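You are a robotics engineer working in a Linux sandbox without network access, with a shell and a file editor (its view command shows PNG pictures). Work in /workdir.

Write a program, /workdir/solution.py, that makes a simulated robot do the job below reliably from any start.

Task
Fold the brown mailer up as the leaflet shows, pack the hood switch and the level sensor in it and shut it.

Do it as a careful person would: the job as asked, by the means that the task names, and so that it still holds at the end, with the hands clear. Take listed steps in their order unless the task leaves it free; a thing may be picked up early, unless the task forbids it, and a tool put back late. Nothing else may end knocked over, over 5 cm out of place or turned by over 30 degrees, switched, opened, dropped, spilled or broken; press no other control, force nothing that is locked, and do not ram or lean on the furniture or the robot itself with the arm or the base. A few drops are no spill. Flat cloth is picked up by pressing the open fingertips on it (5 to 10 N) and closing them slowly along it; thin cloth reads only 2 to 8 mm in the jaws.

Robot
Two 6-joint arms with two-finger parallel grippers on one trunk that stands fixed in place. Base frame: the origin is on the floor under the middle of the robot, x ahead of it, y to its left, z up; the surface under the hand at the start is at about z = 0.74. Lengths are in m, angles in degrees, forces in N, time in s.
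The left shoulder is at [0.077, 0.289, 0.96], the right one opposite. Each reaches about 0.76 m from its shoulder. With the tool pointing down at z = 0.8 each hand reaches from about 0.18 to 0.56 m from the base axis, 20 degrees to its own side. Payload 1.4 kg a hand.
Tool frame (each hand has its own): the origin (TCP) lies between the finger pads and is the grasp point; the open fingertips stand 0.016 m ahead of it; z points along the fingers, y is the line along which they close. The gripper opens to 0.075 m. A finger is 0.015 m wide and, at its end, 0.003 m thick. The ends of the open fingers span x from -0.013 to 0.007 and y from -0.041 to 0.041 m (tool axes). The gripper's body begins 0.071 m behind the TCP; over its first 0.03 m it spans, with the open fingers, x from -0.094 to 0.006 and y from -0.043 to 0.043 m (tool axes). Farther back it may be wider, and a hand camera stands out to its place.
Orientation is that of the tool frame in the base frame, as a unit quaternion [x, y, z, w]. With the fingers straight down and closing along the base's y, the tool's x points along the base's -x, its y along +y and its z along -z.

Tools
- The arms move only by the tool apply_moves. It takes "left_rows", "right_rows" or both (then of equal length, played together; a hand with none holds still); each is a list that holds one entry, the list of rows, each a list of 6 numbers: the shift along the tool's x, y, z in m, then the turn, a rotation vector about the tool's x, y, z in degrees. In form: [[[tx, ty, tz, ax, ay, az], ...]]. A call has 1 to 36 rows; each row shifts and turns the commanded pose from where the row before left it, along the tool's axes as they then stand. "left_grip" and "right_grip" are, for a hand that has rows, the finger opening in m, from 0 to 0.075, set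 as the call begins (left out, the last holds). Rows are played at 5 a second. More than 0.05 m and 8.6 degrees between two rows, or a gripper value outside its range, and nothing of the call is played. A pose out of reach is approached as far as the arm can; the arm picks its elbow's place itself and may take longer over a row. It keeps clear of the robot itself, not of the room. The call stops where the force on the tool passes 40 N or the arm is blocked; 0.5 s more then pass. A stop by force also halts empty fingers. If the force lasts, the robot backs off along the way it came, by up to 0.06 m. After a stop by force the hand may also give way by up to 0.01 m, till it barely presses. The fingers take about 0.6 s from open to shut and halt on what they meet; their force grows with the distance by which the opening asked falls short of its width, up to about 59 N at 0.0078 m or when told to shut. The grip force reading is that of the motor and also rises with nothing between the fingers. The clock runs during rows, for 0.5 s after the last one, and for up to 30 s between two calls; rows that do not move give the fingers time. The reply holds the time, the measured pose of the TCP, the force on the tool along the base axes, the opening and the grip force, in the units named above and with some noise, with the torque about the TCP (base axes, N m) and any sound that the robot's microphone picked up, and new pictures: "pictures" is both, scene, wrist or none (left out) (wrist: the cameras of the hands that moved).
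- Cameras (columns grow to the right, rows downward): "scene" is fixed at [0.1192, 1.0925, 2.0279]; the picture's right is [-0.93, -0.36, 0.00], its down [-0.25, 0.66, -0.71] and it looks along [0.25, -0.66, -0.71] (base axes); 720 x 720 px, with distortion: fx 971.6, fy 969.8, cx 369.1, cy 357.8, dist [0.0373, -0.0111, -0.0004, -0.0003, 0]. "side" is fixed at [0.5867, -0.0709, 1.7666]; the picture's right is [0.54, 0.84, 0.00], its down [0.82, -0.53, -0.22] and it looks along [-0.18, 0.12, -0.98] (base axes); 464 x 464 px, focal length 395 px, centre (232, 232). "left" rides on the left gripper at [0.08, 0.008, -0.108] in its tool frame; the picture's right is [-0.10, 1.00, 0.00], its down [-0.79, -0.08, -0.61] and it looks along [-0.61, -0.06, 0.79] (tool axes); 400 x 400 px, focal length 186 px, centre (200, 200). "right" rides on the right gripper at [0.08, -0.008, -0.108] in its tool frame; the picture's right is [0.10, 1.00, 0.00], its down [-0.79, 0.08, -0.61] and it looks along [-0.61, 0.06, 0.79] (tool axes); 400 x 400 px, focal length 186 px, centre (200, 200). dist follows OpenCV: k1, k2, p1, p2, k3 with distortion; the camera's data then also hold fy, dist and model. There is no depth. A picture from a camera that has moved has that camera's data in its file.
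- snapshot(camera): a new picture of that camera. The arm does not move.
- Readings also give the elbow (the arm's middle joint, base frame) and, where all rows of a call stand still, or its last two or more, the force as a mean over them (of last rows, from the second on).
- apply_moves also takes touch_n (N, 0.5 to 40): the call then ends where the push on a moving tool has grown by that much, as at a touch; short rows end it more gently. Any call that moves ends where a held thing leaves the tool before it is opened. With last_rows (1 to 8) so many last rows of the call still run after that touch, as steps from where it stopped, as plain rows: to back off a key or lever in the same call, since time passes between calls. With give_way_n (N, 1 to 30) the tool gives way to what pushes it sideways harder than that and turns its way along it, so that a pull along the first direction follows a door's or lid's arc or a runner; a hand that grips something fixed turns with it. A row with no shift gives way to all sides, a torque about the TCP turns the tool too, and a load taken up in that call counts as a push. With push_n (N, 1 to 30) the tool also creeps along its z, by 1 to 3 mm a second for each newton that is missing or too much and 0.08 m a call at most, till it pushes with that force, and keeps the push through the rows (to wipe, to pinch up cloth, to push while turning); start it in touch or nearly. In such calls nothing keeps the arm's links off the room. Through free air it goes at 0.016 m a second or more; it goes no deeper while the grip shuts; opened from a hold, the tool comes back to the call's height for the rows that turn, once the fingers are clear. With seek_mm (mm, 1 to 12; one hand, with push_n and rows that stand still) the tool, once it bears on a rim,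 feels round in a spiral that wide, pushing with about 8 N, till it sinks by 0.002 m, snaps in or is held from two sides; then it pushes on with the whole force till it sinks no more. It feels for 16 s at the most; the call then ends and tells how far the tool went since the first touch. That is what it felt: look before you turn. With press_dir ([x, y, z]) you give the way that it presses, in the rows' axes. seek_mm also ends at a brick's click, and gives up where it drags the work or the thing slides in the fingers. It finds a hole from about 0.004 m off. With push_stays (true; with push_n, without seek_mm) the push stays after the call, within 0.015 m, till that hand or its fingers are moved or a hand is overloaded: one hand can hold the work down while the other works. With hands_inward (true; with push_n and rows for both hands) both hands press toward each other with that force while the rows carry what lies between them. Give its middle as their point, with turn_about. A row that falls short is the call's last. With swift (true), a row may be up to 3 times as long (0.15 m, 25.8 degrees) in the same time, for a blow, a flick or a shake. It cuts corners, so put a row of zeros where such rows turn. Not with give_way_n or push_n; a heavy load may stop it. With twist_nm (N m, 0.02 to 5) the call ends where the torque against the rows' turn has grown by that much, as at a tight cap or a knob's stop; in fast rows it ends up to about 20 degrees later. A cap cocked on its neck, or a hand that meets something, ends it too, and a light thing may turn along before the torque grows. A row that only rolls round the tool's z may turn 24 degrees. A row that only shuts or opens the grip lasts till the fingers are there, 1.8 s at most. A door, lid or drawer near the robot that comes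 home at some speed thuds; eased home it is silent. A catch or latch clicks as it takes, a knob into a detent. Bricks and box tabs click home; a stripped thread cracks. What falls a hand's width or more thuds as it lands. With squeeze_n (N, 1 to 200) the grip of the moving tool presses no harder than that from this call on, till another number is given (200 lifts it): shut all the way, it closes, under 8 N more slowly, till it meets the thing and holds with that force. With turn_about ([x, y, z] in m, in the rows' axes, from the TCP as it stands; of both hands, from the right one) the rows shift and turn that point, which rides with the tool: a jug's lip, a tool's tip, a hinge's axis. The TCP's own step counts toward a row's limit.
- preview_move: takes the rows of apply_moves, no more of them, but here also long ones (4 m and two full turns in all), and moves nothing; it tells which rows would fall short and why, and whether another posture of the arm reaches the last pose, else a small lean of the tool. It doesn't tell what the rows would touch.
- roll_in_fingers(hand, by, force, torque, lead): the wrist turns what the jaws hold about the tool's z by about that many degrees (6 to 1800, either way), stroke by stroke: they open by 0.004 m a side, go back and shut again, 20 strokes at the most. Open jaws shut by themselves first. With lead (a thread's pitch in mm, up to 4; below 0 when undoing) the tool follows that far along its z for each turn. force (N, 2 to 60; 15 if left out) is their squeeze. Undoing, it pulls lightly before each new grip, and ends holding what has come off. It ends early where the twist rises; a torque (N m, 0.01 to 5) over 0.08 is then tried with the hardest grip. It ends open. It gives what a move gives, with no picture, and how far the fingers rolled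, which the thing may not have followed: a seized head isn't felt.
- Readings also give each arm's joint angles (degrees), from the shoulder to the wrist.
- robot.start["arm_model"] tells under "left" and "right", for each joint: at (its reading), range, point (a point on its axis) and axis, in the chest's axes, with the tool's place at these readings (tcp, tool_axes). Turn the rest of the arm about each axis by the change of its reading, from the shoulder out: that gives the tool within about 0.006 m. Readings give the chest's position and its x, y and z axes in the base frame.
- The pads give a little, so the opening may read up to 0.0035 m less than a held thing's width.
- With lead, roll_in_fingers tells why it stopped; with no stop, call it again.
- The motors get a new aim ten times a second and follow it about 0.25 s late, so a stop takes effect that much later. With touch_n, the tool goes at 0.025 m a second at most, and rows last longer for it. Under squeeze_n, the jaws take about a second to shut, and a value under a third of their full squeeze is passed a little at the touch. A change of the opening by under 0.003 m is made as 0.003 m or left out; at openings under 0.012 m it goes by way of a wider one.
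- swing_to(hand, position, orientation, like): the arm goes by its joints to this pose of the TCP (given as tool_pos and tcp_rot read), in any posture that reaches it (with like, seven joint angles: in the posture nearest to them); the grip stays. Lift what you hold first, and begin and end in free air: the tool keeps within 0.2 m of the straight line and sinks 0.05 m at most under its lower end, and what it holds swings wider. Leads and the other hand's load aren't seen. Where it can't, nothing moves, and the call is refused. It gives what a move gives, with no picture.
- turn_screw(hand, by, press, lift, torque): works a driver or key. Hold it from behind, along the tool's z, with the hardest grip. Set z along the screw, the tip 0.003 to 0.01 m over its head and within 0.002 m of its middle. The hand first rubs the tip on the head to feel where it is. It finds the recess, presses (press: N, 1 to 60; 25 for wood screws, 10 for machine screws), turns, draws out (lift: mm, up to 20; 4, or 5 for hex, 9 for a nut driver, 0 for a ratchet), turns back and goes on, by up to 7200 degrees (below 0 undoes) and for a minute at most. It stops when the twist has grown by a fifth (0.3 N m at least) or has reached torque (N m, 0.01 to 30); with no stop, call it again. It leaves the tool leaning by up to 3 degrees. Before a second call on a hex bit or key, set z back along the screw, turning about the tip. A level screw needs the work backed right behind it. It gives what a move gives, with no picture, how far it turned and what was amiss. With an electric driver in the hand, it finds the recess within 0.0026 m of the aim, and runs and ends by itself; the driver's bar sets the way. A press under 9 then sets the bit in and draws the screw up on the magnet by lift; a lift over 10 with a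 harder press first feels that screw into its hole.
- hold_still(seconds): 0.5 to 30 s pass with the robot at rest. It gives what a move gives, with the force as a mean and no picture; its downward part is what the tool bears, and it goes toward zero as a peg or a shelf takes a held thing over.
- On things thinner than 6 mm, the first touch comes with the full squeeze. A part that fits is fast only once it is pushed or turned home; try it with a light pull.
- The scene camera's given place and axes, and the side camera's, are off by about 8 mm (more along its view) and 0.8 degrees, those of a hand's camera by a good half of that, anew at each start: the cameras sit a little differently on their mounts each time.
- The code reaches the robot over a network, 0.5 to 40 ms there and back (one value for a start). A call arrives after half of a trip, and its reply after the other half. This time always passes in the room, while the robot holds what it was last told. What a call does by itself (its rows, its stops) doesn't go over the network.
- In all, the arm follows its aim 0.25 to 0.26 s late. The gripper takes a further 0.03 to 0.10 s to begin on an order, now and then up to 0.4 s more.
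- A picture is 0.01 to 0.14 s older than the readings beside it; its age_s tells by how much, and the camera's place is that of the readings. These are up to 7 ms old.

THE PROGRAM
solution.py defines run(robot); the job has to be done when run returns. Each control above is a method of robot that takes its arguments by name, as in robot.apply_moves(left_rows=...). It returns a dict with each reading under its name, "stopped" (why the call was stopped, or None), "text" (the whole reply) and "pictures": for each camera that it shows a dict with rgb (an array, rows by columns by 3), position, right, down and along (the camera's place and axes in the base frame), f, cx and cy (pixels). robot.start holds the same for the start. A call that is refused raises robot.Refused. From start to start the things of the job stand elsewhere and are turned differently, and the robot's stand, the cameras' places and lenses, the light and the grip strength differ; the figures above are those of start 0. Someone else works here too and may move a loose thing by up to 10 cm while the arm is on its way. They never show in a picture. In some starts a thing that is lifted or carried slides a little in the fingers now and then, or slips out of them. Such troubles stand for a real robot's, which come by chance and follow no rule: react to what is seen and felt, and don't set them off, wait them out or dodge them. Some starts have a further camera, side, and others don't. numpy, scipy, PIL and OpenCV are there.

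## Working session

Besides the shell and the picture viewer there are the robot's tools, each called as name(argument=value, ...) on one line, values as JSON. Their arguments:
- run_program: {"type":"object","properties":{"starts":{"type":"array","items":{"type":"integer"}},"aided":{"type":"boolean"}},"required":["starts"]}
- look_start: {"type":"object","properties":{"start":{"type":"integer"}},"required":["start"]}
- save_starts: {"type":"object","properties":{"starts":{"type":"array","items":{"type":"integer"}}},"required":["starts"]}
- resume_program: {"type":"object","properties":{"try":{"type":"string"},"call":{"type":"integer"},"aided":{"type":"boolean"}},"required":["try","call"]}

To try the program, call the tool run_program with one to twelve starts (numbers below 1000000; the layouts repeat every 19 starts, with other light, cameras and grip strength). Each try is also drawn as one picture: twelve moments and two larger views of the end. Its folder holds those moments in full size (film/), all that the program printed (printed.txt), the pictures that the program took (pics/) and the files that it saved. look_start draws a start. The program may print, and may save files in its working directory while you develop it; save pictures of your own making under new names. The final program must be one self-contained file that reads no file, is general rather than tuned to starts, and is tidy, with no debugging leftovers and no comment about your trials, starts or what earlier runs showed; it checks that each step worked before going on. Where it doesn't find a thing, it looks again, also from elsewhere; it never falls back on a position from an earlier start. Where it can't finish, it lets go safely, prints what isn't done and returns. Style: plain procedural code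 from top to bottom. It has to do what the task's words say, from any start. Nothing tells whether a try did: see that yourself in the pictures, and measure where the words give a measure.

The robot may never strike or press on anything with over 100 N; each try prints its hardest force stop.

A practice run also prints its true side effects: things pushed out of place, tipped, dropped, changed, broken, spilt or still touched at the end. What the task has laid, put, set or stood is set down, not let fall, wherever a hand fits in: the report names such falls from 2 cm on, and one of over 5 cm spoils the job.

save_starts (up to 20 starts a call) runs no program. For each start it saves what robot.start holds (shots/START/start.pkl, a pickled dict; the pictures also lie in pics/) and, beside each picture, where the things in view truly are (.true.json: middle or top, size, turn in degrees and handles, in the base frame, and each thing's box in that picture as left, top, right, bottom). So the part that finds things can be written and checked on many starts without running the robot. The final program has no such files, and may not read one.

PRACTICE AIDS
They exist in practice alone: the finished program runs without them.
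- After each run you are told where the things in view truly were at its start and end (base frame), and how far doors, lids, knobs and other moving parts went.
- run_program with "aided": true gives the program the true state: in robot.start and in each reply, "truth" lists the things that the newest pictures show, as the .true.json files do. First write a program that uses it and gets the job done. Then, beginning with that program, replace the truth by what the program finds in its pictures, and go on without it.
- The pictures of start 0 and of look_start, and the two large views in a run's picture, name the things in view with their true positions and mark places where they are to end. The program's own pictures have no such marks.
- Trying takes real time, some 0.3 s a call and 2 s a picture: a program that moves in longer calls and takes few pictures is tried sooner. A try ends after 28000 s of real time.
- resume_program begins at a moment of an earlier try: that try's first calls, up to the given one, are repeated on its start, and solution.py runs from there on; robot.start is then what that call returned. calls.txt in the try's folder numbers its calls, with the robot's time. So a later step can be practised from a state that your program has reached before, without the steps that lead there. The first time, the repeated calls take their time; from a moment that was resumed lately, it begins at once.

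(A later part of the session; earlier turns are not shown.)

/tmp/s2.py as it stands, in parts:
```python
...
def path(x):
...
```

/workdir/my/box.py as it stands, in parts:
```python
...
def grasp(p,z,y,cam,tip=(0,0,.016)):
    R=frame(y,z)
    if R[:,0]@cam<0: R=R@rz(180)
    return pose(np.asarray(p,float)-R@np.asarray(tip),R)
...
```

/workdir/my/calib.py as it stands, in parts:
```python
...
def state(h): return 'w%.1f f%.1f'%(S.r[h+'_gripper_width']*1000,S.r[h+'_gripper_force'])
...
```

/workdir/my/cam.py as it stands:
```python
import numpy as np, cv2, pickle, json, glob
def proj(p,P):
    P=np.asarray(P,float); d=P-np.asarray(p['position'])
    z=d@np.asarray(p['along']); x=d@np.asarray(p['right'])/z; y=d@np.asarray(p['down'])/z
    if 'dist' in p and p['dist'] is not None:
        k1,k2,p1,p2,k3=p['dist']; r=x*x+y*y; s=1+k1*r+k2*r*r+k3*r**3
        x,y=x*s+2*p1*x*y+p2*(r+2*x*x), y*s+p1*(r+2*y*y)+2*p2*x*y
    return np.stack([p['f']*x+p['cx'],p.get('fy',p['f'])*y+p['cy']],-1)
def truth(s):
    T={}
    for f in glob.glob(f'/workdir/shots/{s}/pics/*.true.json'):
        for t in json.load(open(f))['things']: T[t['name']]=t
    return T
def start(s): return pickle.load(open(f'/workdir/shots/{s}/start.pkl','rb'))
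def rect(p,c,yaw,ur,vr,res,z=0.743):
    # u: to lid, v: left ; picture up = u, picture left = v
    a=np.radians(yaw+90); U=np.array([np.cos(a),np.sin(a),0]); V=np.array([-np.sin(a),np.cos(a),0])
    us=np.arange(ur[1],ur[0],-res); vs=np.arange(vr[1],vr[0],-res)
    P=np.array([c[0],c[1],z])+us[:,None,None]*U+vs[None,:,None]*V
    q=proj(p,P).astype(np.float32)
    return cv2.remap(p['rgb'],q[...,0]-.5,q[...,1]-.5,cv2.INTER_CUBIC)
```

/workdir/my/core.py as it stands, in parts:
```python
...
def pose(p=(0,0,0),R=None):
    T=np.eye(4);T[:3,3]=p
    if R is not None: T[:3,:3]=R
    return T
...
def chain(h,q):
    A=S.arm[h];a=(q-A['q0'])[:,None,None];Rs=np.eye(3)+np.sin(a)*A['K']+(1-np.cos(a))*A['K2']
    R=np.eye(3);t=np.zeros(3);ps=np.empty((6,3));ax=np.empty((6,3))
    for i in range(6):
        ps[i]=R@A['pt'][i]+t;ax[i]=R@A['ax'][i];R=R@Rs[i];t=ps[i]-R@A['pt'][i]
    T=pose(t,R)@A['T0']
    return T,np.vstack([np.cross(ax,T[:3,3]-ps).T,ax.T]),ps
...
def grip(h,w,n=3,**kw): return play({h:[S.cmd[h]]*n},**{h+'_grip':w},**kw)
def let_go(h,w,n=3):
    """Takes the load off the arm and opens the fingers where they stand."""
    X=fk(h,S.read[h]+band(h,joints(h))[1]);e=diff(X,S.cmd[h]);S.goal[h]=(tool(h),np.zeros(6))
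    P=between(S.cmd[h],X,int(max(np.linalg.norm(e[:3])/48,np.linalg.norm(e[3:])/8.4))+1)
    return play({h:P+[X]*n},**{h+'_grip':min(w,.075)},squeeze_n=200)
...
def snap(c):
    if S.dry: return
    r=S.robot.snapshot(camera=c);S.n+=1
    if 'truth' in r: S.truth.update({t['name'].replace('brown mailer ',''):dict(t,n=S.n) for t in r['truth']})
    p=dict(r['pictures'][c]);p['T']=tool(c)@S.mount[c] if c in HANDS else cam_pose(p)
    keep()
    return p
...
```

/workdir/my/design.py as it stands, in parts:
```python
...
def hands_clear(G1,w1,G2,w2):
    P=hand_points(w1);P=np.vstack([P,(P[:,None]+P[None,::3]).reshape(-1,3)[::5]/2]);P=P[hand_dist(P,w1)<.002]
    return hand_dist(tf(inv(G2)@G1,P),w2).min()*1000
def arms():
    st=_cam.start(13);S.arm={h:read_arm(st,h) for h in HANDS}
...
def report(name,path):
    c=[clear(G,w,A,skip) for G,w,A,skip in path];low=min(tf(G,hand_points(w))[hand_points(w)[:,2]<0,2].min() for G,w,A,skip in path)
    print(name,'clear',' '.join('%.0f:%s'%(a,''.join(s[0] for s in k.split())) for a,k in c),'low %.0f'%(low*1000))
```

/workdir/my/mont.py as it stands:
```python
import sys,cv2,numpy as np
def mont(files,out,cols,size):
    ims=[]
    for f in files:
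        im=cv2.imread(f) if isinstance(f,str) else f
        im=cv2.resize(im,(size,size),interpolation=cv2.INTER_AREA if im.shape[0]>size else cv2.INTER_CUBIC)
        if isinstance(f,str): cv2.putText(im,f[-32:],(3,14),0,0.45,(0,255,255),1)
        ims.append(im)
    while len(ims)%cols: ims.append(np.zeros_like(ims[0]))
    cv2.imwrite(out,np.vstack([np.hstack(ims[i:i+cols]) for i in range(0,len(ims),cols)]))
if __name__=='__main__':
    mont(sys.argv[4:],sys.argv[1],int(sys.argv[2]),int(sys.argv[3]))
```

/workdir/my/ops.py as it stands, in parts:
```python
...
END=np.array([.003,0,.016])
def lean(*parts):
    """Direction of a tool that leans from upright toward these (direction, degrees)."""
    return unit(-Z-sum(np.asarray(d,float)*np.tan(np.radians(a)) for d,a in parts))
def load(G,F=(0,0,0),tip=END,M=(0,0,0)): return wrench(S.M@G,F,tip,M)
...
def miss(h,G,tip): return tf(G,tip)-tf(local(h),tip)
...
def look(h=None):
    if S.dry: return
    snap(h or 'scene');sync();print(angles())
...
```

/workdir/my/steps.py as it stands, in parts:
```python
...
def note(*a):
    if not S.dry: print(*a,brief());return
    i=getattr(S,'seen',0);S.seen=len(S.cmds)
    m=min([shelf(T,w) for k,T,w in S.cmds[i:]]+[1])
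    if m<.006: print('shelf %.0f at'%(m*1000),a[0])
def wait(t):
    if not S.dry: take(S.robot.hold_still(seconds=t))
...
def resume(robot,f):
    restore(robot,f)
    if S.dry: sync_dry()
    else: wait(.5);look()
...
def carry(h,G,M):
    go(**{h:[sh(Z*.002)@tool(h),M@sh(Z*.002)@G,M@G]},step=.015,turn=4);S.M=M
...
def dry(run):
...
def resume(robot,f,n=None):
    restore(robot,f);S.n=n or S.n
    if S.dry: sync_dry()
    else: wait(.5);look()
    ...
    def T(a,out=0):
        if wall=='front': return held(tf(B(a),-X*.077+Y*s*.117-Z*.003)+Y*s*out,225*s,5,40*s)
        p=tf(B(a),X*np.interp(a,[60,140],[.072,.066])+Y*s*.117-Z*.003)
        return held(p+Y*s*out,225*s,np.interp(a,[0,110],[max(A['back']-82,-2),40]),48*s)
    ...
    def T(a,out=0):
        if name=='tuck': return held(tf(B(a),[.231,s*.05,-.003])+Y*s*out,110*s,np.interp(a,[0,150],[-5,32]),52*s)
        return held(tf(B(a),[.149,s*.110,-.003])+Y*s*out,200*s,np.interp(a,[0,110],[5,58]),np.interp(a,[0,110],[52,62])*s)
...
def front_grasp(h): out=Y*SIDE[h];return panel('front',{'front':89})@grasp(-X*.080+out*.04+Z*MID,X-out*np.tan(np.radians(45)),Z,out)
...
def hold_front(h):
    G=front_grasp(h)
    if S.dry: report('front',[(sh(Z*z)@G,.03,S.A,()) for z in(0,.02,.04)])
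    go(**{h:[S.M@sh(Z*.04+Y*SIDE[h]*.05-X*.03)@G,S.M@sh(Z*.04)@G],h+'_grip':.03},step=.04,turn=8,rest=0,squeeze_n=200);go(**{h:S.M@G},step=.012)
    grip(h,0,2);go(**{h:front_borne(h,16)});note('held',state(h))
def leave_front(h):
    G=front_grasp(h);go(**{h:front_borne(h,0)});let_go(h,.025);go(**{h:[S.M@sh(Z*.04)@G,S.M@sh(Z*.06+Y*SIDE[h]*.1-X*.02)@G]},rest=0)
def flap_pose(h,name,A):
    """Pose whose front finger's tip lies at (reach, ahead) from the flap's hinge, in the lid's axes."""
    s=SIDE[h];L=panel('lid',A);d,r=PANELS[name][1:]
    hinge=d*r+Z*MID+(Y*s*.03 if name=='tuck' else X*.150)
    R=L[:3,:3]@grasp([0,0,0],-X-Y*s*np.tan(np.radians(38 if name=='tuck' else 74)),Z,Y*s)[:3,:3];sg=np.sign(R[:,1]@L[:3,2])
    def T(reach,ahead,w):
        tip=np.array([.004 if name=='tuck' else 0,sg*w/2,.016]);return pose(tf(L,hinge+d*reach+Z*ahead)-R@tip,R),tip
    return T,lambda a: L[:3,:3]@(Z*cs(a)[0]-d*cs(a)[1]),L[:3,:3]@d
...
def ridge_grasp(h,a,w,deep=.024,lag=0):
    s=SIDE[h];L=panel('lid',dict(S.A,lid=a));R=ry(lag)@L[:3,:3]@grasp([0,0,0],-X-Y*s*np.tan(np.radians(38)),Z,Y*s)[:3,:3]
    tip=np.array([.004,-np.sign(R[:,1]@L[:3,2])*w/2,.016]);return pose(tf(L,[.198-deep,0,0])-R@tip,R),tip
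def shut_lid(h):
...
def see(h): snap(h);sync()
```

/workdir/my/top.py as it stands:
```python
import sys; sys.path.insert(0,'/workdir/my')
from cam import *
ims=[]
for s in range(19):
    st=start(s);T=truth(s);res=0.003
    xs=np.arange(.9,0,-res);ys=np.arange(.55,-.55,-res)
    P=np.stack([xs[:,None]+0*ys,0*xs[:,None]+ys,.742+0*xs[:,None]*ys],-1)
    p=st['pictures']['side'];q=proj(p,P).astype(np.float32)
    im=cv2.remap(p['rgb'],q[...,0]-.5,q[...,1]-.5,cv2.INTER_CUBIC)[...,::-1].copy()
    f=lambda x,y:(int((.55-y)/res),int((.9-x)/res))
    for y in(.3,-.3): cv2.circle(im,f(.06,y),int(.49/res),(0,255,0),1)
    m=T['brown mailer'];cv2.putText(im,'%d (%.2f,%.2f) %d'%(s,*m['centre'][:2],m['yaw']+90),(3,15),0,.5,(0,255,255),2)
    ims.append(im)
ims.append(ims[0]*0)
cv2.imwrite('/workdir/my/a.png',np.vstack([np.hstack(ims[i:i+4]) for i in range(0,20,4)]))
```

resume_program(try="073_start13", call=362, aided=true)

```text
start 13: the program ran to its end; ended at 631 s after 58 calls; force stops 0; side effects: returns box lid is still touched; returns box flap is still touched; picture: runs/074_start13/film.png
truly, at the start (base frame, m): brown mailer middle [0.34, -0.037, 0.741], turned -93.0 degrees; hood switch middle [0.396, 0.359, 0.748], turned -58.0 degrees; brown mailer inside top [0.344, -0.037, 0.743], turned -93.0 degrees; level sensor middle [0.442, -0.24, 0.748], turned -94.0 degrees; brown mailer right wall top middle [0.332, -0.184, 0.741], turned to -0.0 degrees (shut 90.0, open 0.0); brown mailer right outer wall middle [0.334, -0.153, 0.741], turned to -0.0 degrees (shut 90.0, open 0.0); brown mailer right inner wall middle [0.331, -0.214, 0.741], turned to -0.0 degrees (shut 90.0, open 0.0); brown mailer right back ear middle [0.409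, -0.147, 0.741], turned to 0.0 degrees (shut 90.0, open 0.0); brown mailer right front ear middle [0.259, -0.139, 0.741], turned to -0.0 degrees (shut 90.0, open 0.0); brown mailer right lid wing middle [0.486, -0.142, 0.741], turned to 0.0 degrees (shut 90.0, open 0.0); brown mailer back wall middle [0.417, -0.041, 0.741], turned to -0.0 degrees (shut 90.0, open 0.0); brown mailer left front ear middle [0.271, 0.073, 0.741], turned to -0.0 degrees (shut 90.0, open 0.0); brown mailer front wall middle [0.264, -0.033, 0.741], turned to 0.0 degrees (shut 90.0, open 0.0); brown mailer left outer wall middle [0.346, 0.079, 0.741], turned to -0.0 degrees (shut 90.0, open 0.0); brown mailer left wall top middle [0.348, 0.11, 0.741], turned to -0.0 degrees (shut 90.0, open 0.0); brown mailer left inner wall middle [0.349, 0.139, 0.741], turned to -0.0 degrees (shut 90.0, open 0.0)
truly, at the end (base frame, m): brown mailer middle [0.283, 0.0, 0.823], turned -82.0 degrees; hood switch middle [0.298, 0.044, 0.827], turned 8.0 degrees; brown mailer inside top [0.287, 0.0, 0.823], turned -82.0 degrees; level sensor middle [0.295, -0.502, 0.748], turned -94.0 degrees; brown mailer lid middle [0.34, 0.006, 0.907], turned to 27.1 degrees (shut 90.0, open 0.0); brown mailer tuck flap middle [0.319, 0.003, 0.935], turned to 134.7 degrees (shut 90.0, open 0.0); brown mailer left lid wing middle [0.31, 0.079, 0.906], turned to 91.3 degrees (shut 90.0, open 0.0); brown mailer back wall middle [0.338, 0.007, 0.835], turned to 89.1 degrees (shut 90.0, open 0.0); brown mailer left wall top middle [0.288, 0.086, 0.878], turned to 80.8 degrees (shut 90.0, open 0.0); brown mailer right lid wing middle [0.331, -0.073, 0.903], turned to 89.3 degrees (shut 90.0, open 0.0); brown mailer front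 wall middle [0.245, -0.006, 0.864], turned to 90.0 degrees (shut 90.0, open 0.0); brown mailer left inner wall middle [0.281, 0.081, 0.853], turned to 98.4 degrees (shut 90.0, open 0.0); brown mailer right wall top middle [0.311, -0.083, 0.875], turned to 80.9 degrees (shut 90.0, open 0.0); brown mailer left outer wall middle [0.279, 0.088, 0.851], turned to 89.6 degrees (shut 90.0, open 0.0); brown mailer right inner wall middle [0.303, -0.08, 0.85], turned to 98.2 degrees (shut 90.0, open 0.0); brown mailer right outer wall middle [0.303, -0.087, 0.848], turned to 89.5 degrees (shut 90.0, open 0.0)
truly, parts that move: brown mailer right wall top turns from 90 (shut) to 0 (open) degrees: -0 at the start, -0 to 80.9 on the way, 80.9 at the end; brown mailer right outer wall turns from 90 (shut) to 0 (open) degrees: -0 at the start, -0 to 89.6 on the way, 89.5 at the end; brown mailer right inner wall turns from 90 (shut) to 0 (open) degrees: -0 at the start, -0 to 98.3 on the way, 98.2 at the end; brown mailer right back ear turns from 90 (shut) to 0 (open) degrees: 0 at the start, 0 to 0 on the way, 0 at the end; brown mailer right front ear turns from 90 (shut) to 0 (open) degrees: -0 at the start, -0 to 89.4 on the way, 89.4 at the end; brown mailer right lid wing turns from 90 (shut) to 0 (open) degrees: 0 at the start, -1.4 to 162 on the way, 89.3 at the end; brown mailer back wall turns from 90 (shut) to 0 (open) degrees: -0 at the start, -0 to 91.4 on the way, 89.1 at the end; brown mailer left front ear turns from 90 (shut) to 0 (open) degrees: -0 at the start, -0 to 89.4 on the way, 89.4 at the end
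#364 M[380, 13, 741],-84.0,t0 F=90 B=90 lfe=89? rfe=89? lbe=90? rbe=89? lo=90 lt=81 li=98? ro=90 rt=81 ri=98 lw=19 rw=89 tuck=65
held w2.5 f54.8 1 F=90 lw=19 rw=89 tuck=65
46 [ 7. -2.  4.] 2 F=91 lid=2 lw=48 rw=89 tuck=65
64 [ 5. -0.  4.] 2 F=91 lid=2 lw=69 rw=89 tuck=65
82 [1. 1. 2.] 2 F=91 lw=88 rw=89 tuck=65
100 [-3. -0.  2.] 2 F=91 lid=-1 lw=106 rw=89 tuck=65
118 [-3. -0. -1.] 1 F=91 lid=-1 lw=124 rw=89 tuck=65
w10.8 f1.3 [ 2. -1.  3.] 0 F=90 lw=164 rw=89 tuck=65
#390 M[378, 11, 741],-84.0,t0 F=90 B=91 lfe=89? rfe=89? lbe=90? rbe=89? lo=90 lt=81 li=98 ro=90 rt=81 ri=98 lw=91 rw=89 tuck=65
112 [13. -4. 14.] w48.6 f1.8 [0.38, 0.012, 0.741] 0 F=90 lid=1 lw=91 rw=89 tuck=110
0.1 [ 5. -4. 11.] w45.0 f53.8 [0.369, 0.011, 0.742] 1 F=90 lid=-3 lw=91 rw=89 tuck=120
20 [ 4. -5.  9.] w45.0 f52.9 [0.364, 0.012, 0.741] 0 F=90 lid=11 lw=91 rw=89 tuck=122
40 [ 2. -2.  2.] w44.6 f53.3 [0.361, 0.01, 0.741] 0 F=90 lid=26 lw=91 rw=89 tuck=123
55 [-4.  1. -7.] w45.0 f52.9 [0.362, 0.008, 0.741] 0 F=90 lid=33 lw=91 rw=89 tuck=119
70 [-13.   6. -21.] w44.6 f51.1 [0.367, 0.004, 0.741] 0 F=90 lid=37 lw=91 rw=89 tuck=119
74 [-24.  12. -31.] w44.3 f26.0 [0.368, -0.002, 0.741] 0 F=90 lid=30 lw=91 rw=89 tuck=119
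SLIP 407 stopped in row 9 (left hand): the 
82 [-26.  16. -24.] w41.0 f4.4 [0.351, -0.01, 0.741] 0 F=90 lid=26 lw=91 rw=89 tuck=133
90 [-27.  13. -16.] w40.7 f2.6 [0.361, -0.009, 0.77] 36 F=90 lid=53 lw=91 rw=89 tuck=136
90 [-28.  12. -12.] w41.0 f4.7 [0.362, -0.008, 0.772] 40 F=90 lid=58 lw=91 rw=89 tuck=135
90 [-27.  10.  -8.] w41.0 f4.2 [0.362, -0.008, 0.773] 41 F=90 lid=62 lw=91 rw=89 tuck=135
#418 M[284, -1, 823],-82.0,t18 F=90 B=89 lfe=89? rfe=89? lbe=90? rbe=89? lo=90 lt=81 li=98 ro=90 rt=81 ri=98 lid=27 lw=91 rw=89 tuck=135
#420 M[283, 0, 823],-82.0,t18 F=90 B=89 lfe=89? rfe=89? lbe=90? rbe=89? lo=90 lt=81 li=98 ro=90 rt=81 ri=98 lid=27 lw=91 rw=89 tuck=135
```

```bash
cd /workdir; cat >> my/steps.py <<'EOF'
def side_grasp(h): return grasp([-.036,SIDE[h]*.0847,.036],lean((-X,50)),Y,-X,END)
def side_borne(h,f): G=side_grasp(h);return load(G,-Z*f,tf(inv(G),[-.015,SIDE[h]*.055,0]))
def hold_side(h,f=8):
    G=side_grasp(h)
    if S.dry: report('side',[(G@sh(-Z*z),w,dict(S.A,lid=a,tuck=t),(h+' outer',h+' inner',h+' top',h+' front ear')) for z,w,a,t in((0,.034,0,65),(.02,.034,0,65),(0,.01,25,120),(0,.026,25,120),(0,.026,32,120))])
    go(**{h:[S.M@sh(Z*.06+Y*SIDE[h]*.05)@G,S.M@sh(Z*.04)@G],h+'_grip':.034},step=.04,turn=8,rest=0,squeeze_n=200);go(**{h:S.M@G},step=.012)
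    grip(h,0,3,squeeze_n=30);go(**{h:side_borne(h,f)});note('held',state(h))
def leave_side_hold(h):
    G=side_grasp(h);let_go(h,.026,2);go(**{h:[S.M@sh(Z*.035-X*.008)@G,S.M@sh(Z*.06+Y*SIDE[h]*.12-X*.01)@G]},rest=0)
def shut_lid(h):
    s=SIDE[h];o='left' if h=='right' else 'right';a0=S.A['lid'];t0=S.A['tuck'];T,n,d=flap_pose(h,'tuck',S.A);c=sh(-Y*s*.03)
    def rep(a,G,tip): snap(h);note(a,(miss(h,G,tip)*1000).round(0),state(h),S.truth['brown mailer']['centre'])
    def arc(a,w=.044): co,si=cs(a);G,tip=T(.031*co+.0015*si,.031*si-.0045*max(co,0),w);return c@G,tip
    G=arc(t0-12)[0]
    go(**{h:[S.M@sh(Y*s*.05+Z*.04)@G,S.M@sh(Z*.025)@G],h+'_grip':.044},step=.04,turn=8,rest=0,squeeze_n=200)
    go(**{h:[S.M@G]+[load(arc(a)[0],-Z*.7*(a-t0)/(115-t0),arc(a)[1]) for a in np.linspace(t0,115,5)]},step=.008);rep(115,*arc(115))
    def P(a,w,lag,f,g=0): G,tip=ridge_grasp(h,a,w,.016,lag);return load(G,-Z*f-X*g,tip*[1,min(1,a/30-1),1])
    go(**{h:P(a0,.032,0,1),h+'_grip':.032},rest=2);rep(a0,*ridge_grasp(h,a0,.032,.016))
    go(**{h:[P(a,.032,0,1,g) for a,g in((5,1),(10,1.5),(15,1.5),(20,1),(25,.3))]},step=.008);rep(25,*ridge_grasp(h,25,.032,.016))
    leave_side_hold(o);rep(25,*ridge_grasp(h,25,.032,.016))
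    for part in((30,35,40),(48,55),(62,70)):
        go(**{h:[P(a,.032,max(0,a-35),1.2) for a in part]},step=.008);rep(part[-1],*ridge_grasp(h,part[-1],.032,.016,max(0,part[-1]-35)))
    for a,w,lag,f in((74,.042,50,1.5),(82,.042,72,2),(90,.042,90,3),(90,.042,90,7),(90,.042,90,14)):
        go(**{h:P(a,w,lag,f),h+'_grip':w},rest=2,step=.006);rep(a,*ridge_grasp(h,a,w,.016,lag))
    wait(5)
    G=P(88,.042,88,0)[0];go(**{h:[G,sh(Z*.01)@G,sh(Z*.1)@G]},step=.012)
EOF
cat > solution.py <<'EOF'
import sys; sys.path.insert(0,'/workdir/my')
from steps import *
def run(robot):
    resume(robot,'074_start13/st/390.pkl');h='left';o='right';S.hide='B lt li lfe lbe lo rfe rbe ro rt ri'.split();S.clicks=0
    hold_side(o);see(o)
    shut_lid(h);look(h);wait(5);look()
if __name__=='__main__':
    dry(run)
EOF
python solution.py
```

```text
side clear -3:f -3:f -4:f -4:f -4:f low 33
shelf -6 at held
shelf -5 at 25
left margins [120.  91.  31.  24.  57.  65.] shelf 49
right margins [123.  78.  15.  61.  45.  50.] shelf -6
hands -0 (row 45/110) wrists 197
```

```bash
cd /workdir; sed -i 's/def side_grasp(h): return grasp(\[-.036,SIDE\[h\]\*.0847,.036\],lean((-X,50)),Y,-X,END)/def side_grasp(h): return grasp([-.024,SIDE[h]*.0847,.042],lean((-X,44)),Y,-X,END)/' my/steps.py; cat >> solution.py <<'EOF'
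    last={}
    for i,(k,T,w) in enumerate(S.cmds):
        last[k]=(T,w)
        if len(last)==2:
            a,b=last['left'],last['right'];c=min(hands_clear(*a,*b),hands_clear(*b,*a))
            if c<25: print(i,k,round(c),tf(inv(S.M),a[0][:3,3]),tf(inv(S.M),b[0][:3,3]))
EOF
python solution.py
```

```text
side clear 3:f 3:f -4:rw 1:t -3:t low 54
shelf -8 at held
left margins [120.  91.  31.  24.  57.  65.] shelf 49
right margins [127.  81.  24.  66.  46.  50.] shelf -8
hands -1 (row 45/110) wrists 183
66 right 25 [-0.0072  0.0077  0.1407] [-0.0543 -0.0919  0.0427]
67 right 18 [-0.0072  0.0077  0.1407] [-0.0324 -0.0766  0.0577]
68 right 18 [-0.0072  0.0077  0.1407] [-0.0324 -0.0766  0.0577]
69 right 18 [-0.0072  0.0077  0.1407] [-0.0324 -0.0766  0.0577]
70 right 9 [-0.0072  0.0077  0.1407] [-0.0332 -0.0725  0.0864]
71 right -1 [-0.0072  0.0077  0.1407] [-0.0377 -0.073   0.1042]
72 right 19 [-0.0072  0.0077  0.1407] [-0.0395 -0.1011  0.1021]
```

```bash
cd /workdir; sed -i 's/grasp(\[-.024,SIDE\[h\]\*.0847,.042\],lean((-X,44))/grasp([-.024,SIDE[h]*.0847,.042],lean((-X,36))/; s/return pose(tf(L,\[.198-deep,0,0\])/return pose(tf(L,[.198-deep,s*.03,0])/; s/c=sh(-Y\*s\*.03)/c=np.eye(4)/; s/((5,1),(10,1.5),(15,1.5),(20,1),(25,.3))/((5,1),(10,2),(15,2),(18,1),(20,.3))/; s/rep(25,\*ridge_grasp(h,25,/rep(20,*ridge_grasp(h,20,/g; s/for part in((30,35,40),(48,55),(62,70))/for part in((25,30,35,40),(48,55),(62,70))/' my/steps.py; python solution.py
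```

```text
side clear -1:t -1:t -5:t -7:t -8:t low 65
shelf 3 at held
left margins [123.  91.  25.  24.  55.  61.] shelf 49
right margins [130.  85.  32.  65.  46.  50.] shelf 3
hands 21 (row 43/110) wrists 209
69 right 21 [0.0005 0.0377 0.1434] [-0.0355 -0.0733  0.1063]
```

```bash
cd /workdir; sed -i 's/grasp(\[-.024,SIDE\[h\]\*.0847,.042\],lean((-X,36))/grasp([-.025,SIDE[h]*.0847,.043],lean((-X,48))/' my/steps.py; cat > solution.py <<'EOF'
import sys; sys.path.insert(0,'/workdir/my')
from steps import *
def run(robot):
    resume(robot,'074_start13/st/390.pkl');h='left';o='right';S.hide='B lt li lfe lbe lo rfe rbe ro rt ri'.split();S.clicks=0
    hold_front(o);carry(o,front_grasp(o),pose([.415,0,.74],rz(0)));leave_front(o);see(o)
    hold_side(o);see(o)
    shut_lid(h);look(h);wait(5);look()
if __name__=='__main__':
    dry(run)
EOF
python solution.py
```

```text
front clear 3:rt 6:rw 7:t low 40
side clear 1:f 1:f 0:rw 1:f 0:t low 45
left margins [131.  84.  32.  23.  53.  53.] shelf 75
right margins [128.  83.  24.  63.  45.  45.] shelf 15
hands 22 (row 44/111) wrists 223
```

resume_program(try="074_start13", call=390, aided=true)

```text
start 13: the program ran to its end; ended at 650 s after 47 calls; force stops 0; side effects: none; picture: runs/075_start13/film.png
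truly, at the start (base frame, m): brown mailer middle [0.34, -0.037, 0.741], turned -93.0 degrees; hood switch middle [0.396, 0.359, 0.748], turned -58.0 degrees; brown mailer inside top [0.344, -0.037, 0.743], turned -93.0 degrees; level sensor middle [0.442, -0.24, 0.748], turned -94.0 degrees; brown mailer right wall top middle [0.332, -0.184, 0.741], turned to -0.0 degrees (shut 90.0, open 0.0); brown mailer right outer wall middle [0.334, -0.153, 0.741], turned to -0.0 degrees (shut 90.0, open 0.0); brown mailer right inner wall middle [0.331, -0.214, 0.741], turned to -0.0 degrees (shut 90.0, open 0.0); brown mailer right back ear middle [0.409, -0.147, 0.741], turned to 0.0 degrees (shut 90.0, open 0.0); brown mailer right front ear middle [0.259, -0.139, 0.741], turned to -0.0 degrees (shut 90.0, open 0.0); brown mailer right lid wing middle [0.486, -0.142, 0.741], turned to 0.0 degrees (shut 90.0, open 0.0); brown mailer back wall middle [0.417, -0.041, 0.741], turned to -0.0 degrees (shut 90.0, open 0.0); brown mailer left front ear middle [0.271, 0.073, 0.741], turned to -0.0 degrees (shut 90.0, open 0.0); brown mailer front wall middle [0.264, -0.033, 0.741], turned to 0.0 degrees (shut 90.0, open 0.0); brown mailer left outer wall middle [0.346, 0.079, 0.741], turned to -0.0 degrees (shut 90.0, open 0.0); brown mailer left wall top middle [0.348, 0.11, 0.741], turned to -0.0 degrees (shut 90.0, open 0.0); brown mailer left inner wall middle [0.349, 0.139, 0.741], turned to -0.0 degrees (shut 90.0, open 0.0)
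truly, at the end (base frame, m): brown mailer middle [0.408, 0.012, 0.741], turned -91.0 degrees; hood switch middle [0.414, 0.051, 0.751], turned -3.0 degrees; brown mailer inside top [0.412, 0.012, 0.743], turned -91.0 degrees; level sensor middle [0.295, -0.502, 0.748], turned -94.0 degrees; brown mailer lid middle [0.408, 0.012, 0.794], turned to 91.5 degrees (shut 90.0, open 0.0); brown mailer left wall top middle [0.41, 0.097, 0.797], turned to 80.8 degrees (shut 90.0, open 0.0); brown mailer right wall top middle [0.405, -0.073, 0.797], turned to 81.2 degrees (shut 90.0, open 0.0); brown mailer front wall middle [0.358, 0.013, 0.769], turned to 89.2 degrees (shut 90.0, open 0.0); brown mailer tuck flap middle [0.361, 0.013, 0.768], turned to 88.0 degrees (shut 90.0, open 0.0); brown mailer left lid wing middle [0.41, 0.089, 0.774], turned to 91.3 degrees (shut 90.0, open 0.0); brown mailer right outer wall middle [0.405, -0.076, 0.769], turned to 89.6 degrees (shut 90.0, open 0.0); brown mailer left inner wall middle [0.409, 0.093, 0.771], turned to 98.4 degrees (shut 90.0, open 0.0); brown mailer right inner wall middle [0.406, -0.069, 0.771], turned to 98.0 degrees (shut 90.0, open 0.0); brown mailer right lid wing middle [0.407, -0.065, 0.774], turned to 88.9 degrees (shut 90.0, open 0.0); brown mailer left outer wall middle [0.41, 0.101, 0.769], turned to 89.6 degrees (shut 90.0, open 0.0); brown mailer back wall middle [0.456, 0.011, 0.769], turned to 91.3 degrees (shut 90.0, open 0.0)
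truly, parts that move: brown mailer right wall top turns from 90 (shut) to 0 (open) degrees: -0 at the start, -0 to 81.2 on the way, 81.2 at the end; brown mailer right outer wall turns from 90 (shut) to 0 (open) degrees: -0 at the start, -0 to 89.7 on the way, 89.6 at the end; brown mailer right inner wall turns from 90 (shut) to 0 (open) degrees: -0 at the start, -0 to 99.6 on the way, 98 at the end; brown mailer right back ear turns from 90 (shut) to 0 (open) degrees: 0 at the start, 0 to 89.4 on the way, 89.4 at the end; brown mailer right front ear turns from 90 (shut) to 0 (open) degrees: -0 at the start, -0 to 89.4 on the way, 89.4 at the end; brown mailer right lid wing turns from 90 (shut) to 0 (open) degrees: 0 at the start, 0 to 89.4 on the way, 88.9 at the end; brown mailer back wall turns from 90 (shut) to 0 (open) degrees: -0 at the start, -0 to 91.4 on the way, 91.3 at the end; brown mailer left front ear turns from 90 (shut) to 0 (open) degrees: -0 at the start, -0 to -0 on the way, -0 at the end
#392 M[378, 11, 741],-84.0,t0 F=90 B=91 lfe=89? rfe=89? lbe=90? rbe=89 lo=90? lt=81 li=98 ro=90 rt=81 ri=98 lw=91 rw=89 tuck=65
held w2.5 f53.8 0 F=90 lw=91? rw=89 tuck=65
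held w9.0 f30.1 0 F=90 lw=91? rw=89 tuck=65
115 [ 7. -0.  4.] w44.3 f0.2 [0.411, 0.007, 0.741] 0 F=90 lid=4 lw=91 rw=89 tuck=118
0.1 [7. 1. 5.] w32.4 f0.4 [0.411, 0.007, 0.741] 0 F=90 lid=5 lw=91 rw=89 tuck=124
20 [5. 2. 4.] w32.0 f0.5 [0.41, 0.007, 0.741] 0 F=90 lid=22 lw=91 rw=89 tuck=123
20 [4. 2. 3.] w32.0 f0.6 [0.41, 0.007, 0.741] 0 F=89 lid=21 lw=91 rw=79 tuck=123
40 [-0.  3. -3.] w32.0 f2.6 [0.408, 0.006, 0.742] 1 F=89 lid=35 lw=91 rw=86 tuck=124
55 [ 1.  3. -1.] w32.0 f2.2 [0.408, 0.006, 0.741] 0 F=89 lid=52 lw=91 rw=88 tuck=111
70 [-2.  3. -6.] w32.0 f1.0 [0.41, 0.006, 0.741] 0 F=89 lid=64 lw=91 rw=88 tuck=105
74 [-7.  4. -7.] w42.1 f1.2 [0.407, 0.007, 0.741] 0 F=89 lid=66 lw=91 rw=88 tuck=105
82 [-3.  3. -1.] w42.1 f0.8 [0.401, 0.009, 0.741] 0 F=89 lid=79 lw=91 rw=89 tuck=99
90 [9. 2. 1.] w41.8 f0.0 [0.425, 0.007, 0.741] 0 F=89 lid=92 lw=91 rw=89 tuck=88
90 [9. 1. 2.] w41.8 f0.0 [0.425, 0.007, 0.741] 0 F=89 lid=92 lw=91 rw=89 tuck=88
90 [9. 0. 2.] w41.4 f0.1 [0.425, 0.007, 0.741] 0 F=89 lid=92 lw=91 rw=89 tuck=88
#435 M[408, 12, 741],-91.0,t0 F=89 B=91? lfe=89? rfe=89 lbe=90? rbe=89? lo=90 lt=81 li=98 ro=90 rt=81 ri=98 lid=92 lw=91 rw=89 tuck=88
#437 M[408, 12, 741],-91.0,t0 F=89 B=91? lfe=89? rfe=89 lbe=90? rbe=89? lo=90 lt=81 li=98 ro=90 rt=81 ri=98 lid=92 lw=91 rw=89 tuck=88
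```

View /workdir/runs/075_start13/film.png

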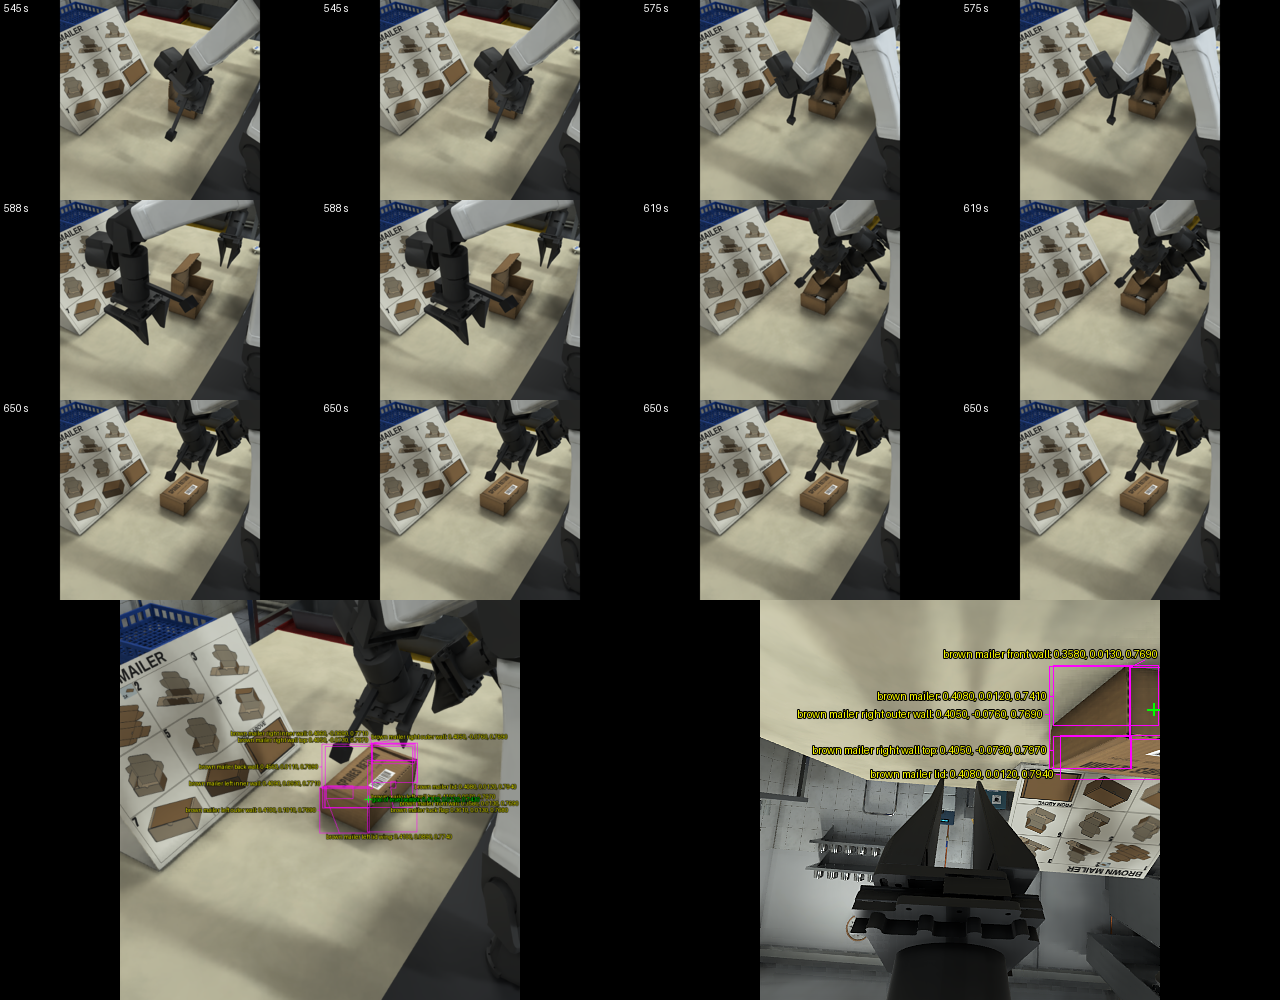

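```bash
cd /workdir; python my/top.py; python - <<'EOF'
import sys; sys.path.insert(0,'/workdir/my')
from cam import *
import os
print(sorted(map(int,os.listdir('shots'))))
for s in range(19):
    T=truth(s);f=lambda k:'%5.2f %5.2f %4.0f'%(*T[k]['centre'][:2],T[k]['yaw']+90) if k in T else ' '*16
    print('%2d'%s,'M',f('brown mailer'),'|sw',f('hood switch'),'|se',f('level sensor'),'|leaf',f('mailer leaflet'),[k for k in T if 'mailer' not in k and k not in('hood switch','level sensor')])
print(T['mailer leaflet'])
EOF
```

```text
[0, 1, 2, 3, 4, 5, 6, 7, 8, 9, 10, 11, 12, 13, 14, 15, 16, 17, 18]
 0 M  0.44 -0.03    2 |sw  0.49  0.30   27 |se  0.55 -0.33    7 |leaf                  []
 1 M  0.37 -0.10  -11 |sw  0.50  0.08  -26 |se  0.37 -0.49   -5 |leaf                  []
 2 M  0.43 -0.06  -44 |sw  0.63  0.28  -33 |se  0.44 -0.33  -44 |leaf                  []
 3 M  0.43  0.03  -21 |sw  0.49  0.36    9 |se  0.46 -0.30    1 |leaf                  []
 4 M  0.39 -0.05  -17 |sw  0.44  0.31    5 |se  0.44 -0.32   22 |leaf                  []
 5 M  0.38  0.07    4 |sw  0.51  0.28   -4 |se  0.36 -0.32  -37 |leaf                  []
 6 M  0.44  0.05   38 |sw  0.44  0.41  -14 |se  0.60 -0.20   13 |leaf                  []
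 7 M  0.47  0.09  -34 |sw  0.56  0.36   21 |se  0.52 -0.23  -17 |leaf                  []
 8 M  0.31 -0.02  -10 |sw  0.29  0.32   -4 |se  0.37 -0.28  -27 |leaf                  []
 9 M  0.46 -0.09  -14 |sw  0.57  0.15  -23 |se  0.44 -0.50   12 |leaf                  []
10 M  0.41 -0.10  -23 |sw  0.49  0.24  -16 |se  0.46 -0.35    2 |leaf                  []
11 M  0.43 -0.19   24 |sw  0.54  0.18    3 |se  0.43 -0.43  -34 |leaf                  []
12 M  0.28  0.05   18 |sw  0.34  0.39   24 |se  0.40 -0.22   -8 |leaf                  []
13 M  0.34 -0.04   -3 |sw  0.40  0.36   32 |se  0.44 -0.24   -4 |leaf                  []
14 M  0.40  0.08  -32 |sw  0.50  0.39    7 |se  0.46 -0.23    7 |leaf                  []
15 M  0.30 -0.07  -22 |sw  0.44  0.27   -8 |se  0.29 -0.33  -26 |leaf                  []
16 M  0.26  0.02  -11 |sw  0.40  0.28   -3 |se  0.28 -0.33  -26 |leaf                  []
17 M  0.25  0.06   10 |sw  0.27  0.34   -2 |se  0.40 -0.22  -11 |leaf                  []
18 M  0.27 -0.10   41 |sw  0.31  0.27   34 |se  0.41 -0.36    1 |leaf                  []Traceback (most recent call last):
  File "<stdin>", line 8, in <module>
KeyError: 'mailer leaflet'
```

View /workdir/my/a.png

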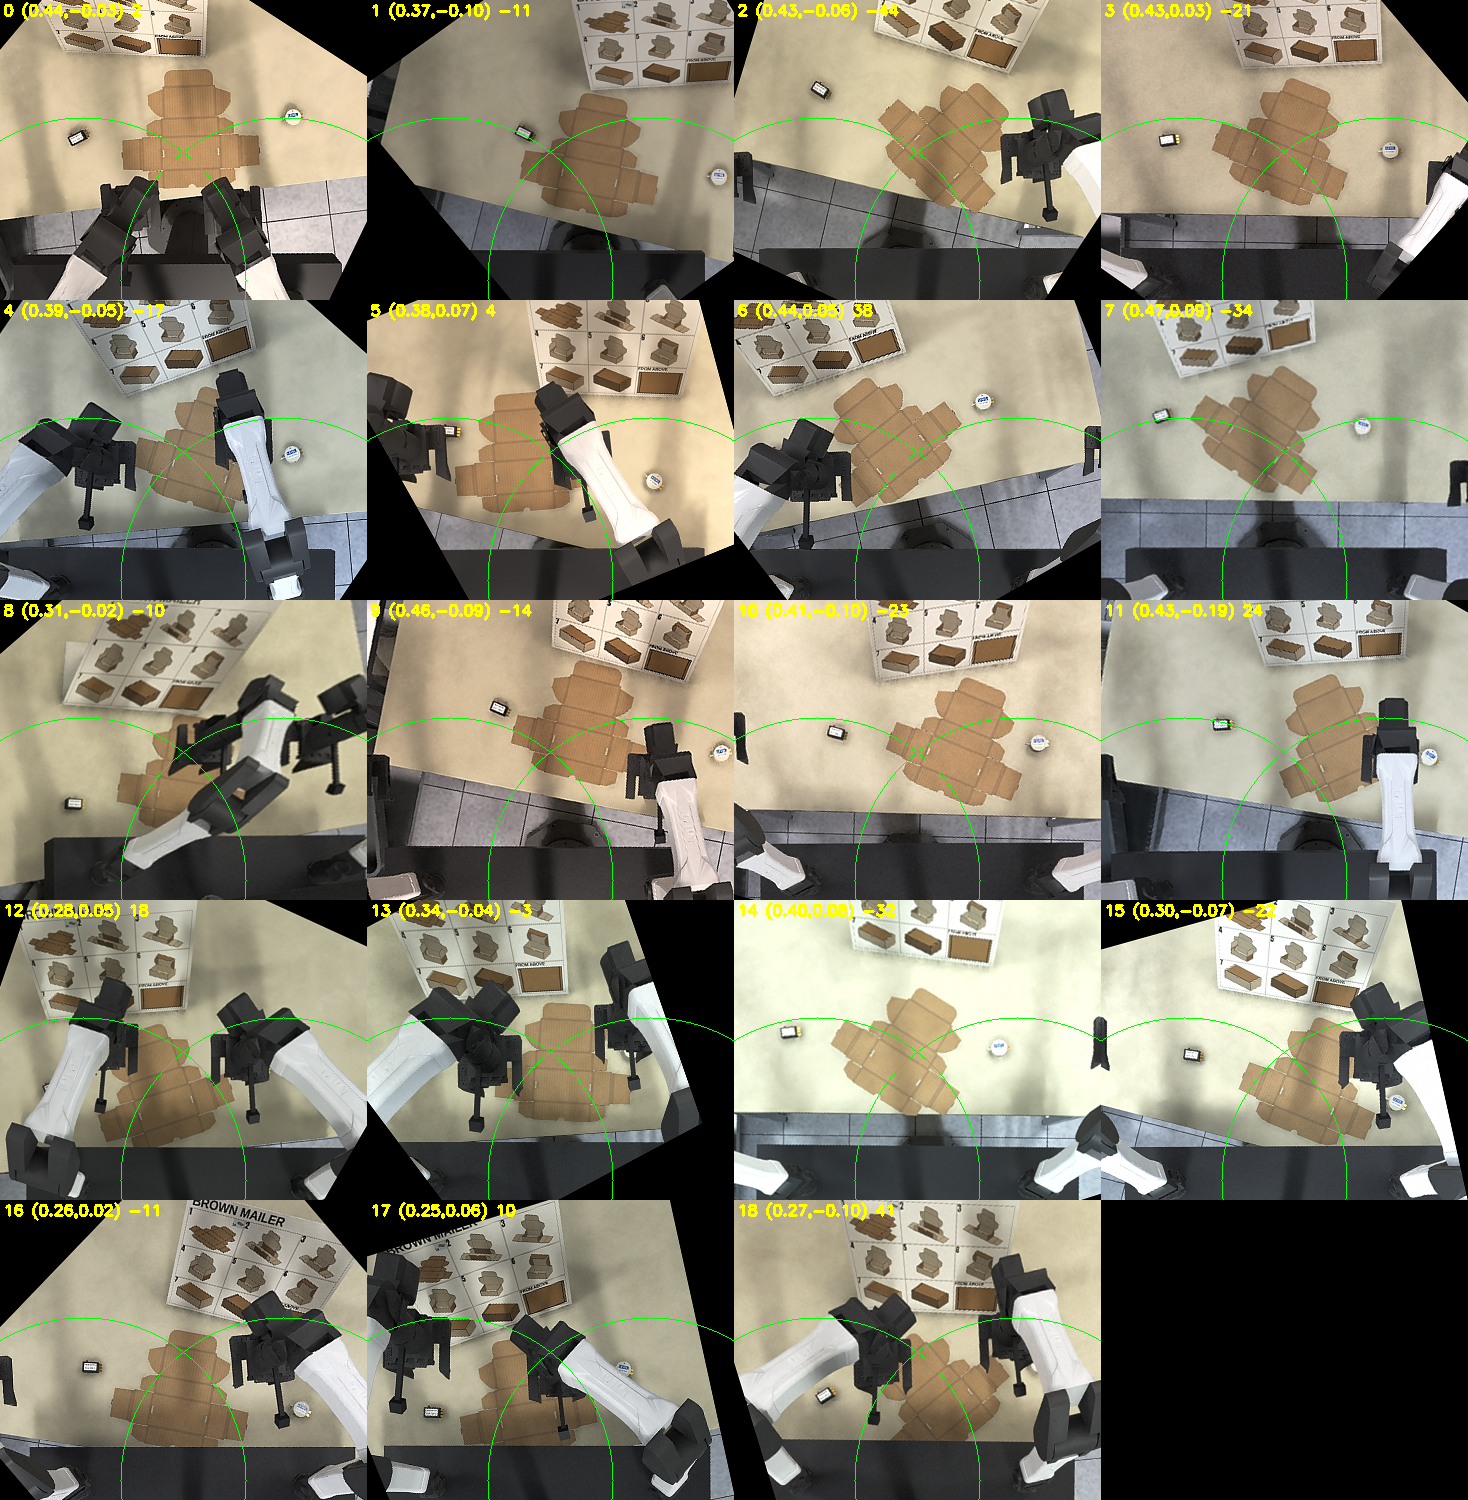

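```bash
cd /workdir; python - <<'EOF'
import sys; sys.path.insert(0,'/workdir/my')
from steps import *
import glob
arms()
for h in HANDS:
    A=S.arm[h];T,J,ps=chain(h,np.radians([0,0,90,0,90,0.]))
    print(h,np.degrees(A['lim']).T);print(ps);print(J[3:].T);print(T)
for f in glob.glob('runs/073_start13/st/36*.pkl'):
    d=pickle.load(open(f,'rb'))
    if 'mailer leaflet' in d['truth']: print(d['truth']['mailer leaflet'],d['truth']['level sensor'],d['truth']['hood switch']);break
import cam
st=cam.start(5);print([k for k in st]);print({k:v for k,v in st['pictures']['left'].items() if k!='rgb'})
for s in range(19):
    st=cam.start(s);print(s,st['left_tool_pos'],st['right_tool_pos'],np.round(st['pictures']['scene']['position'],2),st['chest position'],round(st['pictures']['left']['f']))
EOF
cd runs/067_start13/pics; python /workdir/my/mont.py /workdir/my/a.png 3 520 306_right.png 318_left.png 327_left.png
```

```text
left [[-148.  -88.    2.  -88.    2. -118.]
 [ 173.  118.  175.   88.  178.  118.]]
[[0.06   0.2999 0.9191]
 [0.08   0.2999 0.96  ]
 [0.08   0.2999 1.224 ]
 [0.325  0.2999 1.2841]
 [0.399  0.2999 1.3236]
 [0.4343 0.3    1.2841]]
[[ 0.      0.     -1.    ]
 [-0.      1.      0.    ]
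 [-0.      1.      0.    ]
 [-0.      1.      0.    ]
 [-0.0001  0.0001  1.    ]
 [-1.      0.     -0.0001]]
[[ 0.0001  0.0001  1.      0.5653]
 [ 0.      1.     -0.0001  0.2999]
 [-1.      0.      0.0001  1.2401]
 [ 0.      0.      0.      1.    ]]
right [[-148.  -88.    2.  -88.    2. -118.]
 [ 173.  118.  175.   88.  178.  118.]]
[[ 0.06   -0.3001  0.9191]
 [ 0.08   -0.3001  0.96  ]
 [ 0.08   -0.3001  1.224 ]
 [ 0.3249 -0.3001  1.284 ]
 [ 0.3989 -0.3001  1.3235]
 [ 0.4342 -0.3001  1.284 ]]
[[ 0.      0.      1.    ]
 [-0.      1.      0.    ]
 [-0.      1.      0.    ]
 [-0.      1.      0.    ]
 [ 0.     -0.     -1.    ]
 [ 1.      0.0001  0.    ]]
[[ 0.     -0.      1.      0.5653]
 [ 0.      1.      0.     -0.3001]
 [-1.      0.      0.      1.2401]
 [ 0.      0.      0.      1.    ]]
{'name': 'mailer leaflet', 'centre': [0.7, 0.161, 0.873], 'size': [0.42, 0.193, 0.265], 'yaw': -87.0, 'tilt': 0, 'foot_top_z': [0.74, 1.005], 'n': 361} {'name': 'level sensor', 'centre': [0.295, -0.502, 0.748], 'size': [0.068, 0.048, 0.017], 'yaw': -94.0, 'tilt': 0, 'foot_top_z': [0.74, 0.757], 'n': 321} {'name': 'hood switch', 'centre': [0.379, 0.052, 0.751], 'size': [0.057, 0.036, 0.016], 'yaw': 5.0, 'tilt': 0, 'foot_top_z': [0.743, 0.759], 'n': 361}
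['stopped', 'text', 'time_s', 'left_tool_pos', 'left_tcp_rot', 'left_contact_force', 'left_moment', 'left_gripper_width', 'left_gripper_force', 'left_joint angles', 'left_elbow', 'right_tool_pos', 'right_tcp_rot', 'right_contact_force', 'right_moment', 'right_gripper_width', 'right_gripper_force', 'right_joint angles', 'right_elbow', 'chest position', 'chest axes', 'pictures', 'arm_model']
{'position': array([0.2506, 0.2277, 1.0933]), 'right': array([ 0.1028,  0.9946, -0.0135]), 'down': array([ 0.7791, -0.072 ,  0.6227]), 'along': array([ 0.6184, -0.0745, -0.7823]), 'f': 186.5, 'cx': 200.0, 'cy': 200.0, 'age_s': 0.024}
0 [0.3247, 0.0939, 0.9502] [0.3075, -0.1293, 0.9507] [0.12 1.09 2.03] [-0.0001, 0.0001, 0.9599] 186
1 [0.3026, 0.3849, 0.9812] [0.1973, -0.5207, 1.0112] [0.02 0.37 1.64] [-0.0001, 0.0, 0.96] 186
2 [0.2758, 0.444, 0.988] [0.3309, -0.2186, 0.9504] [0.41 0.65 1.57] [-0.0001, 0.0001, 0.9599] 186
3 [0.3134, 0.5439, 0.9524] [0.2716, -0.4481, 0.9682] [0.98 0.62 1.5 ] [0.0001, -0.0001, 0.9601] 186
4 [0.3158, 0.1015, 0.9519] [0.3717, -0.1899, 0.9511] [ 1.03 -0.06  1.57] [-0.0001, 0.0, 0.9601] 186
5 [0.331, 0.2179, 0.9867] [0.3116, -0.1174, 0.9867] [-0.31  1.37  2.34] [-0.0, -0.0001, 0.9599] 186
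6 [0.2956, 0.1619, 1.0063] [0.3558, -0.4801, 0.9537] [ 0.48 -0.64  1.59] [0.0002, -0.0001, 0.9599] 186
7 [0.2326, 0.4963, 0.9959] [0.2835, -0.4247, 0.9726] [ 0.45 -0.75  1.5 ] [0.0, -0.0, 0.9601] 186
8 [0.3072, 0.1298, 0.9505] [0.3087, -0.1222, 0.9509] [0.92 0.08 1.57] [-0.0001, 0.0001, 0.96] 186
9 [0.2924, 0.4057, 0.9489] [0.2956, -0.2627, 0.95] [0.45 0.69 1.48] [0.0, 0.0001, 0.9598] 186
10 [0.3623, 0.4692, 0.951] [0.2812, -0.5709, 0.9529] [ 1.17 -0.41  1.44] [0.0, -0.0, 0.9599] 186
11 [0.3015, 0.3844, 0.9495] [0.3412, -0.3005, 0.9497] [0.   0.33 1.6 ] [-0.0, 0.0001, 0.9603] 186
12 [0.3433, 0.2009, 0.95] [0.3198, -0.0901, 0.9516] [0.05 0.7  1.41] [-0.0, -0.0, 0.96] 186
13 [0.2606, 0.0856, 1.005] [0.3499, -0.1828, 0.9513] [0.05 0.69 1.35] [-0.0, -0.0001, 0.96] 186
14 [0.2815, 0.5726, 0.9526] [0.359, -0.4715, 0.9516] [0.19 0.63 1.68] [0.0001, 0.0002, 0.96] 186
15 [0.3555, 0.48, 0.9518] [0.2974, -0.1525, 1.0237] [ 0.86 -0.07  1.64] [-0.0001, -0.0002, 0.9598] 186
16 [0.2632, 0.4673, 0.9748] [0.3065, -0.1263, 0.9941] [0.84 0.35 1.55] [-0.0001, -0.0, 0.96] 186
17 [0.3077, 0.2499, 1.0252] [0.2704, -0.0255, 0.951] [ 0.36 -0.59  1.43] [-0.0, 0.0, 0.9602] 186
18 [0.2673, 0.0458, 0.9538] [0.3265, -0.2233, 0.95] [0.86 0.14 1.54] [0.0, -0.0001, 0.9599] 186
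```

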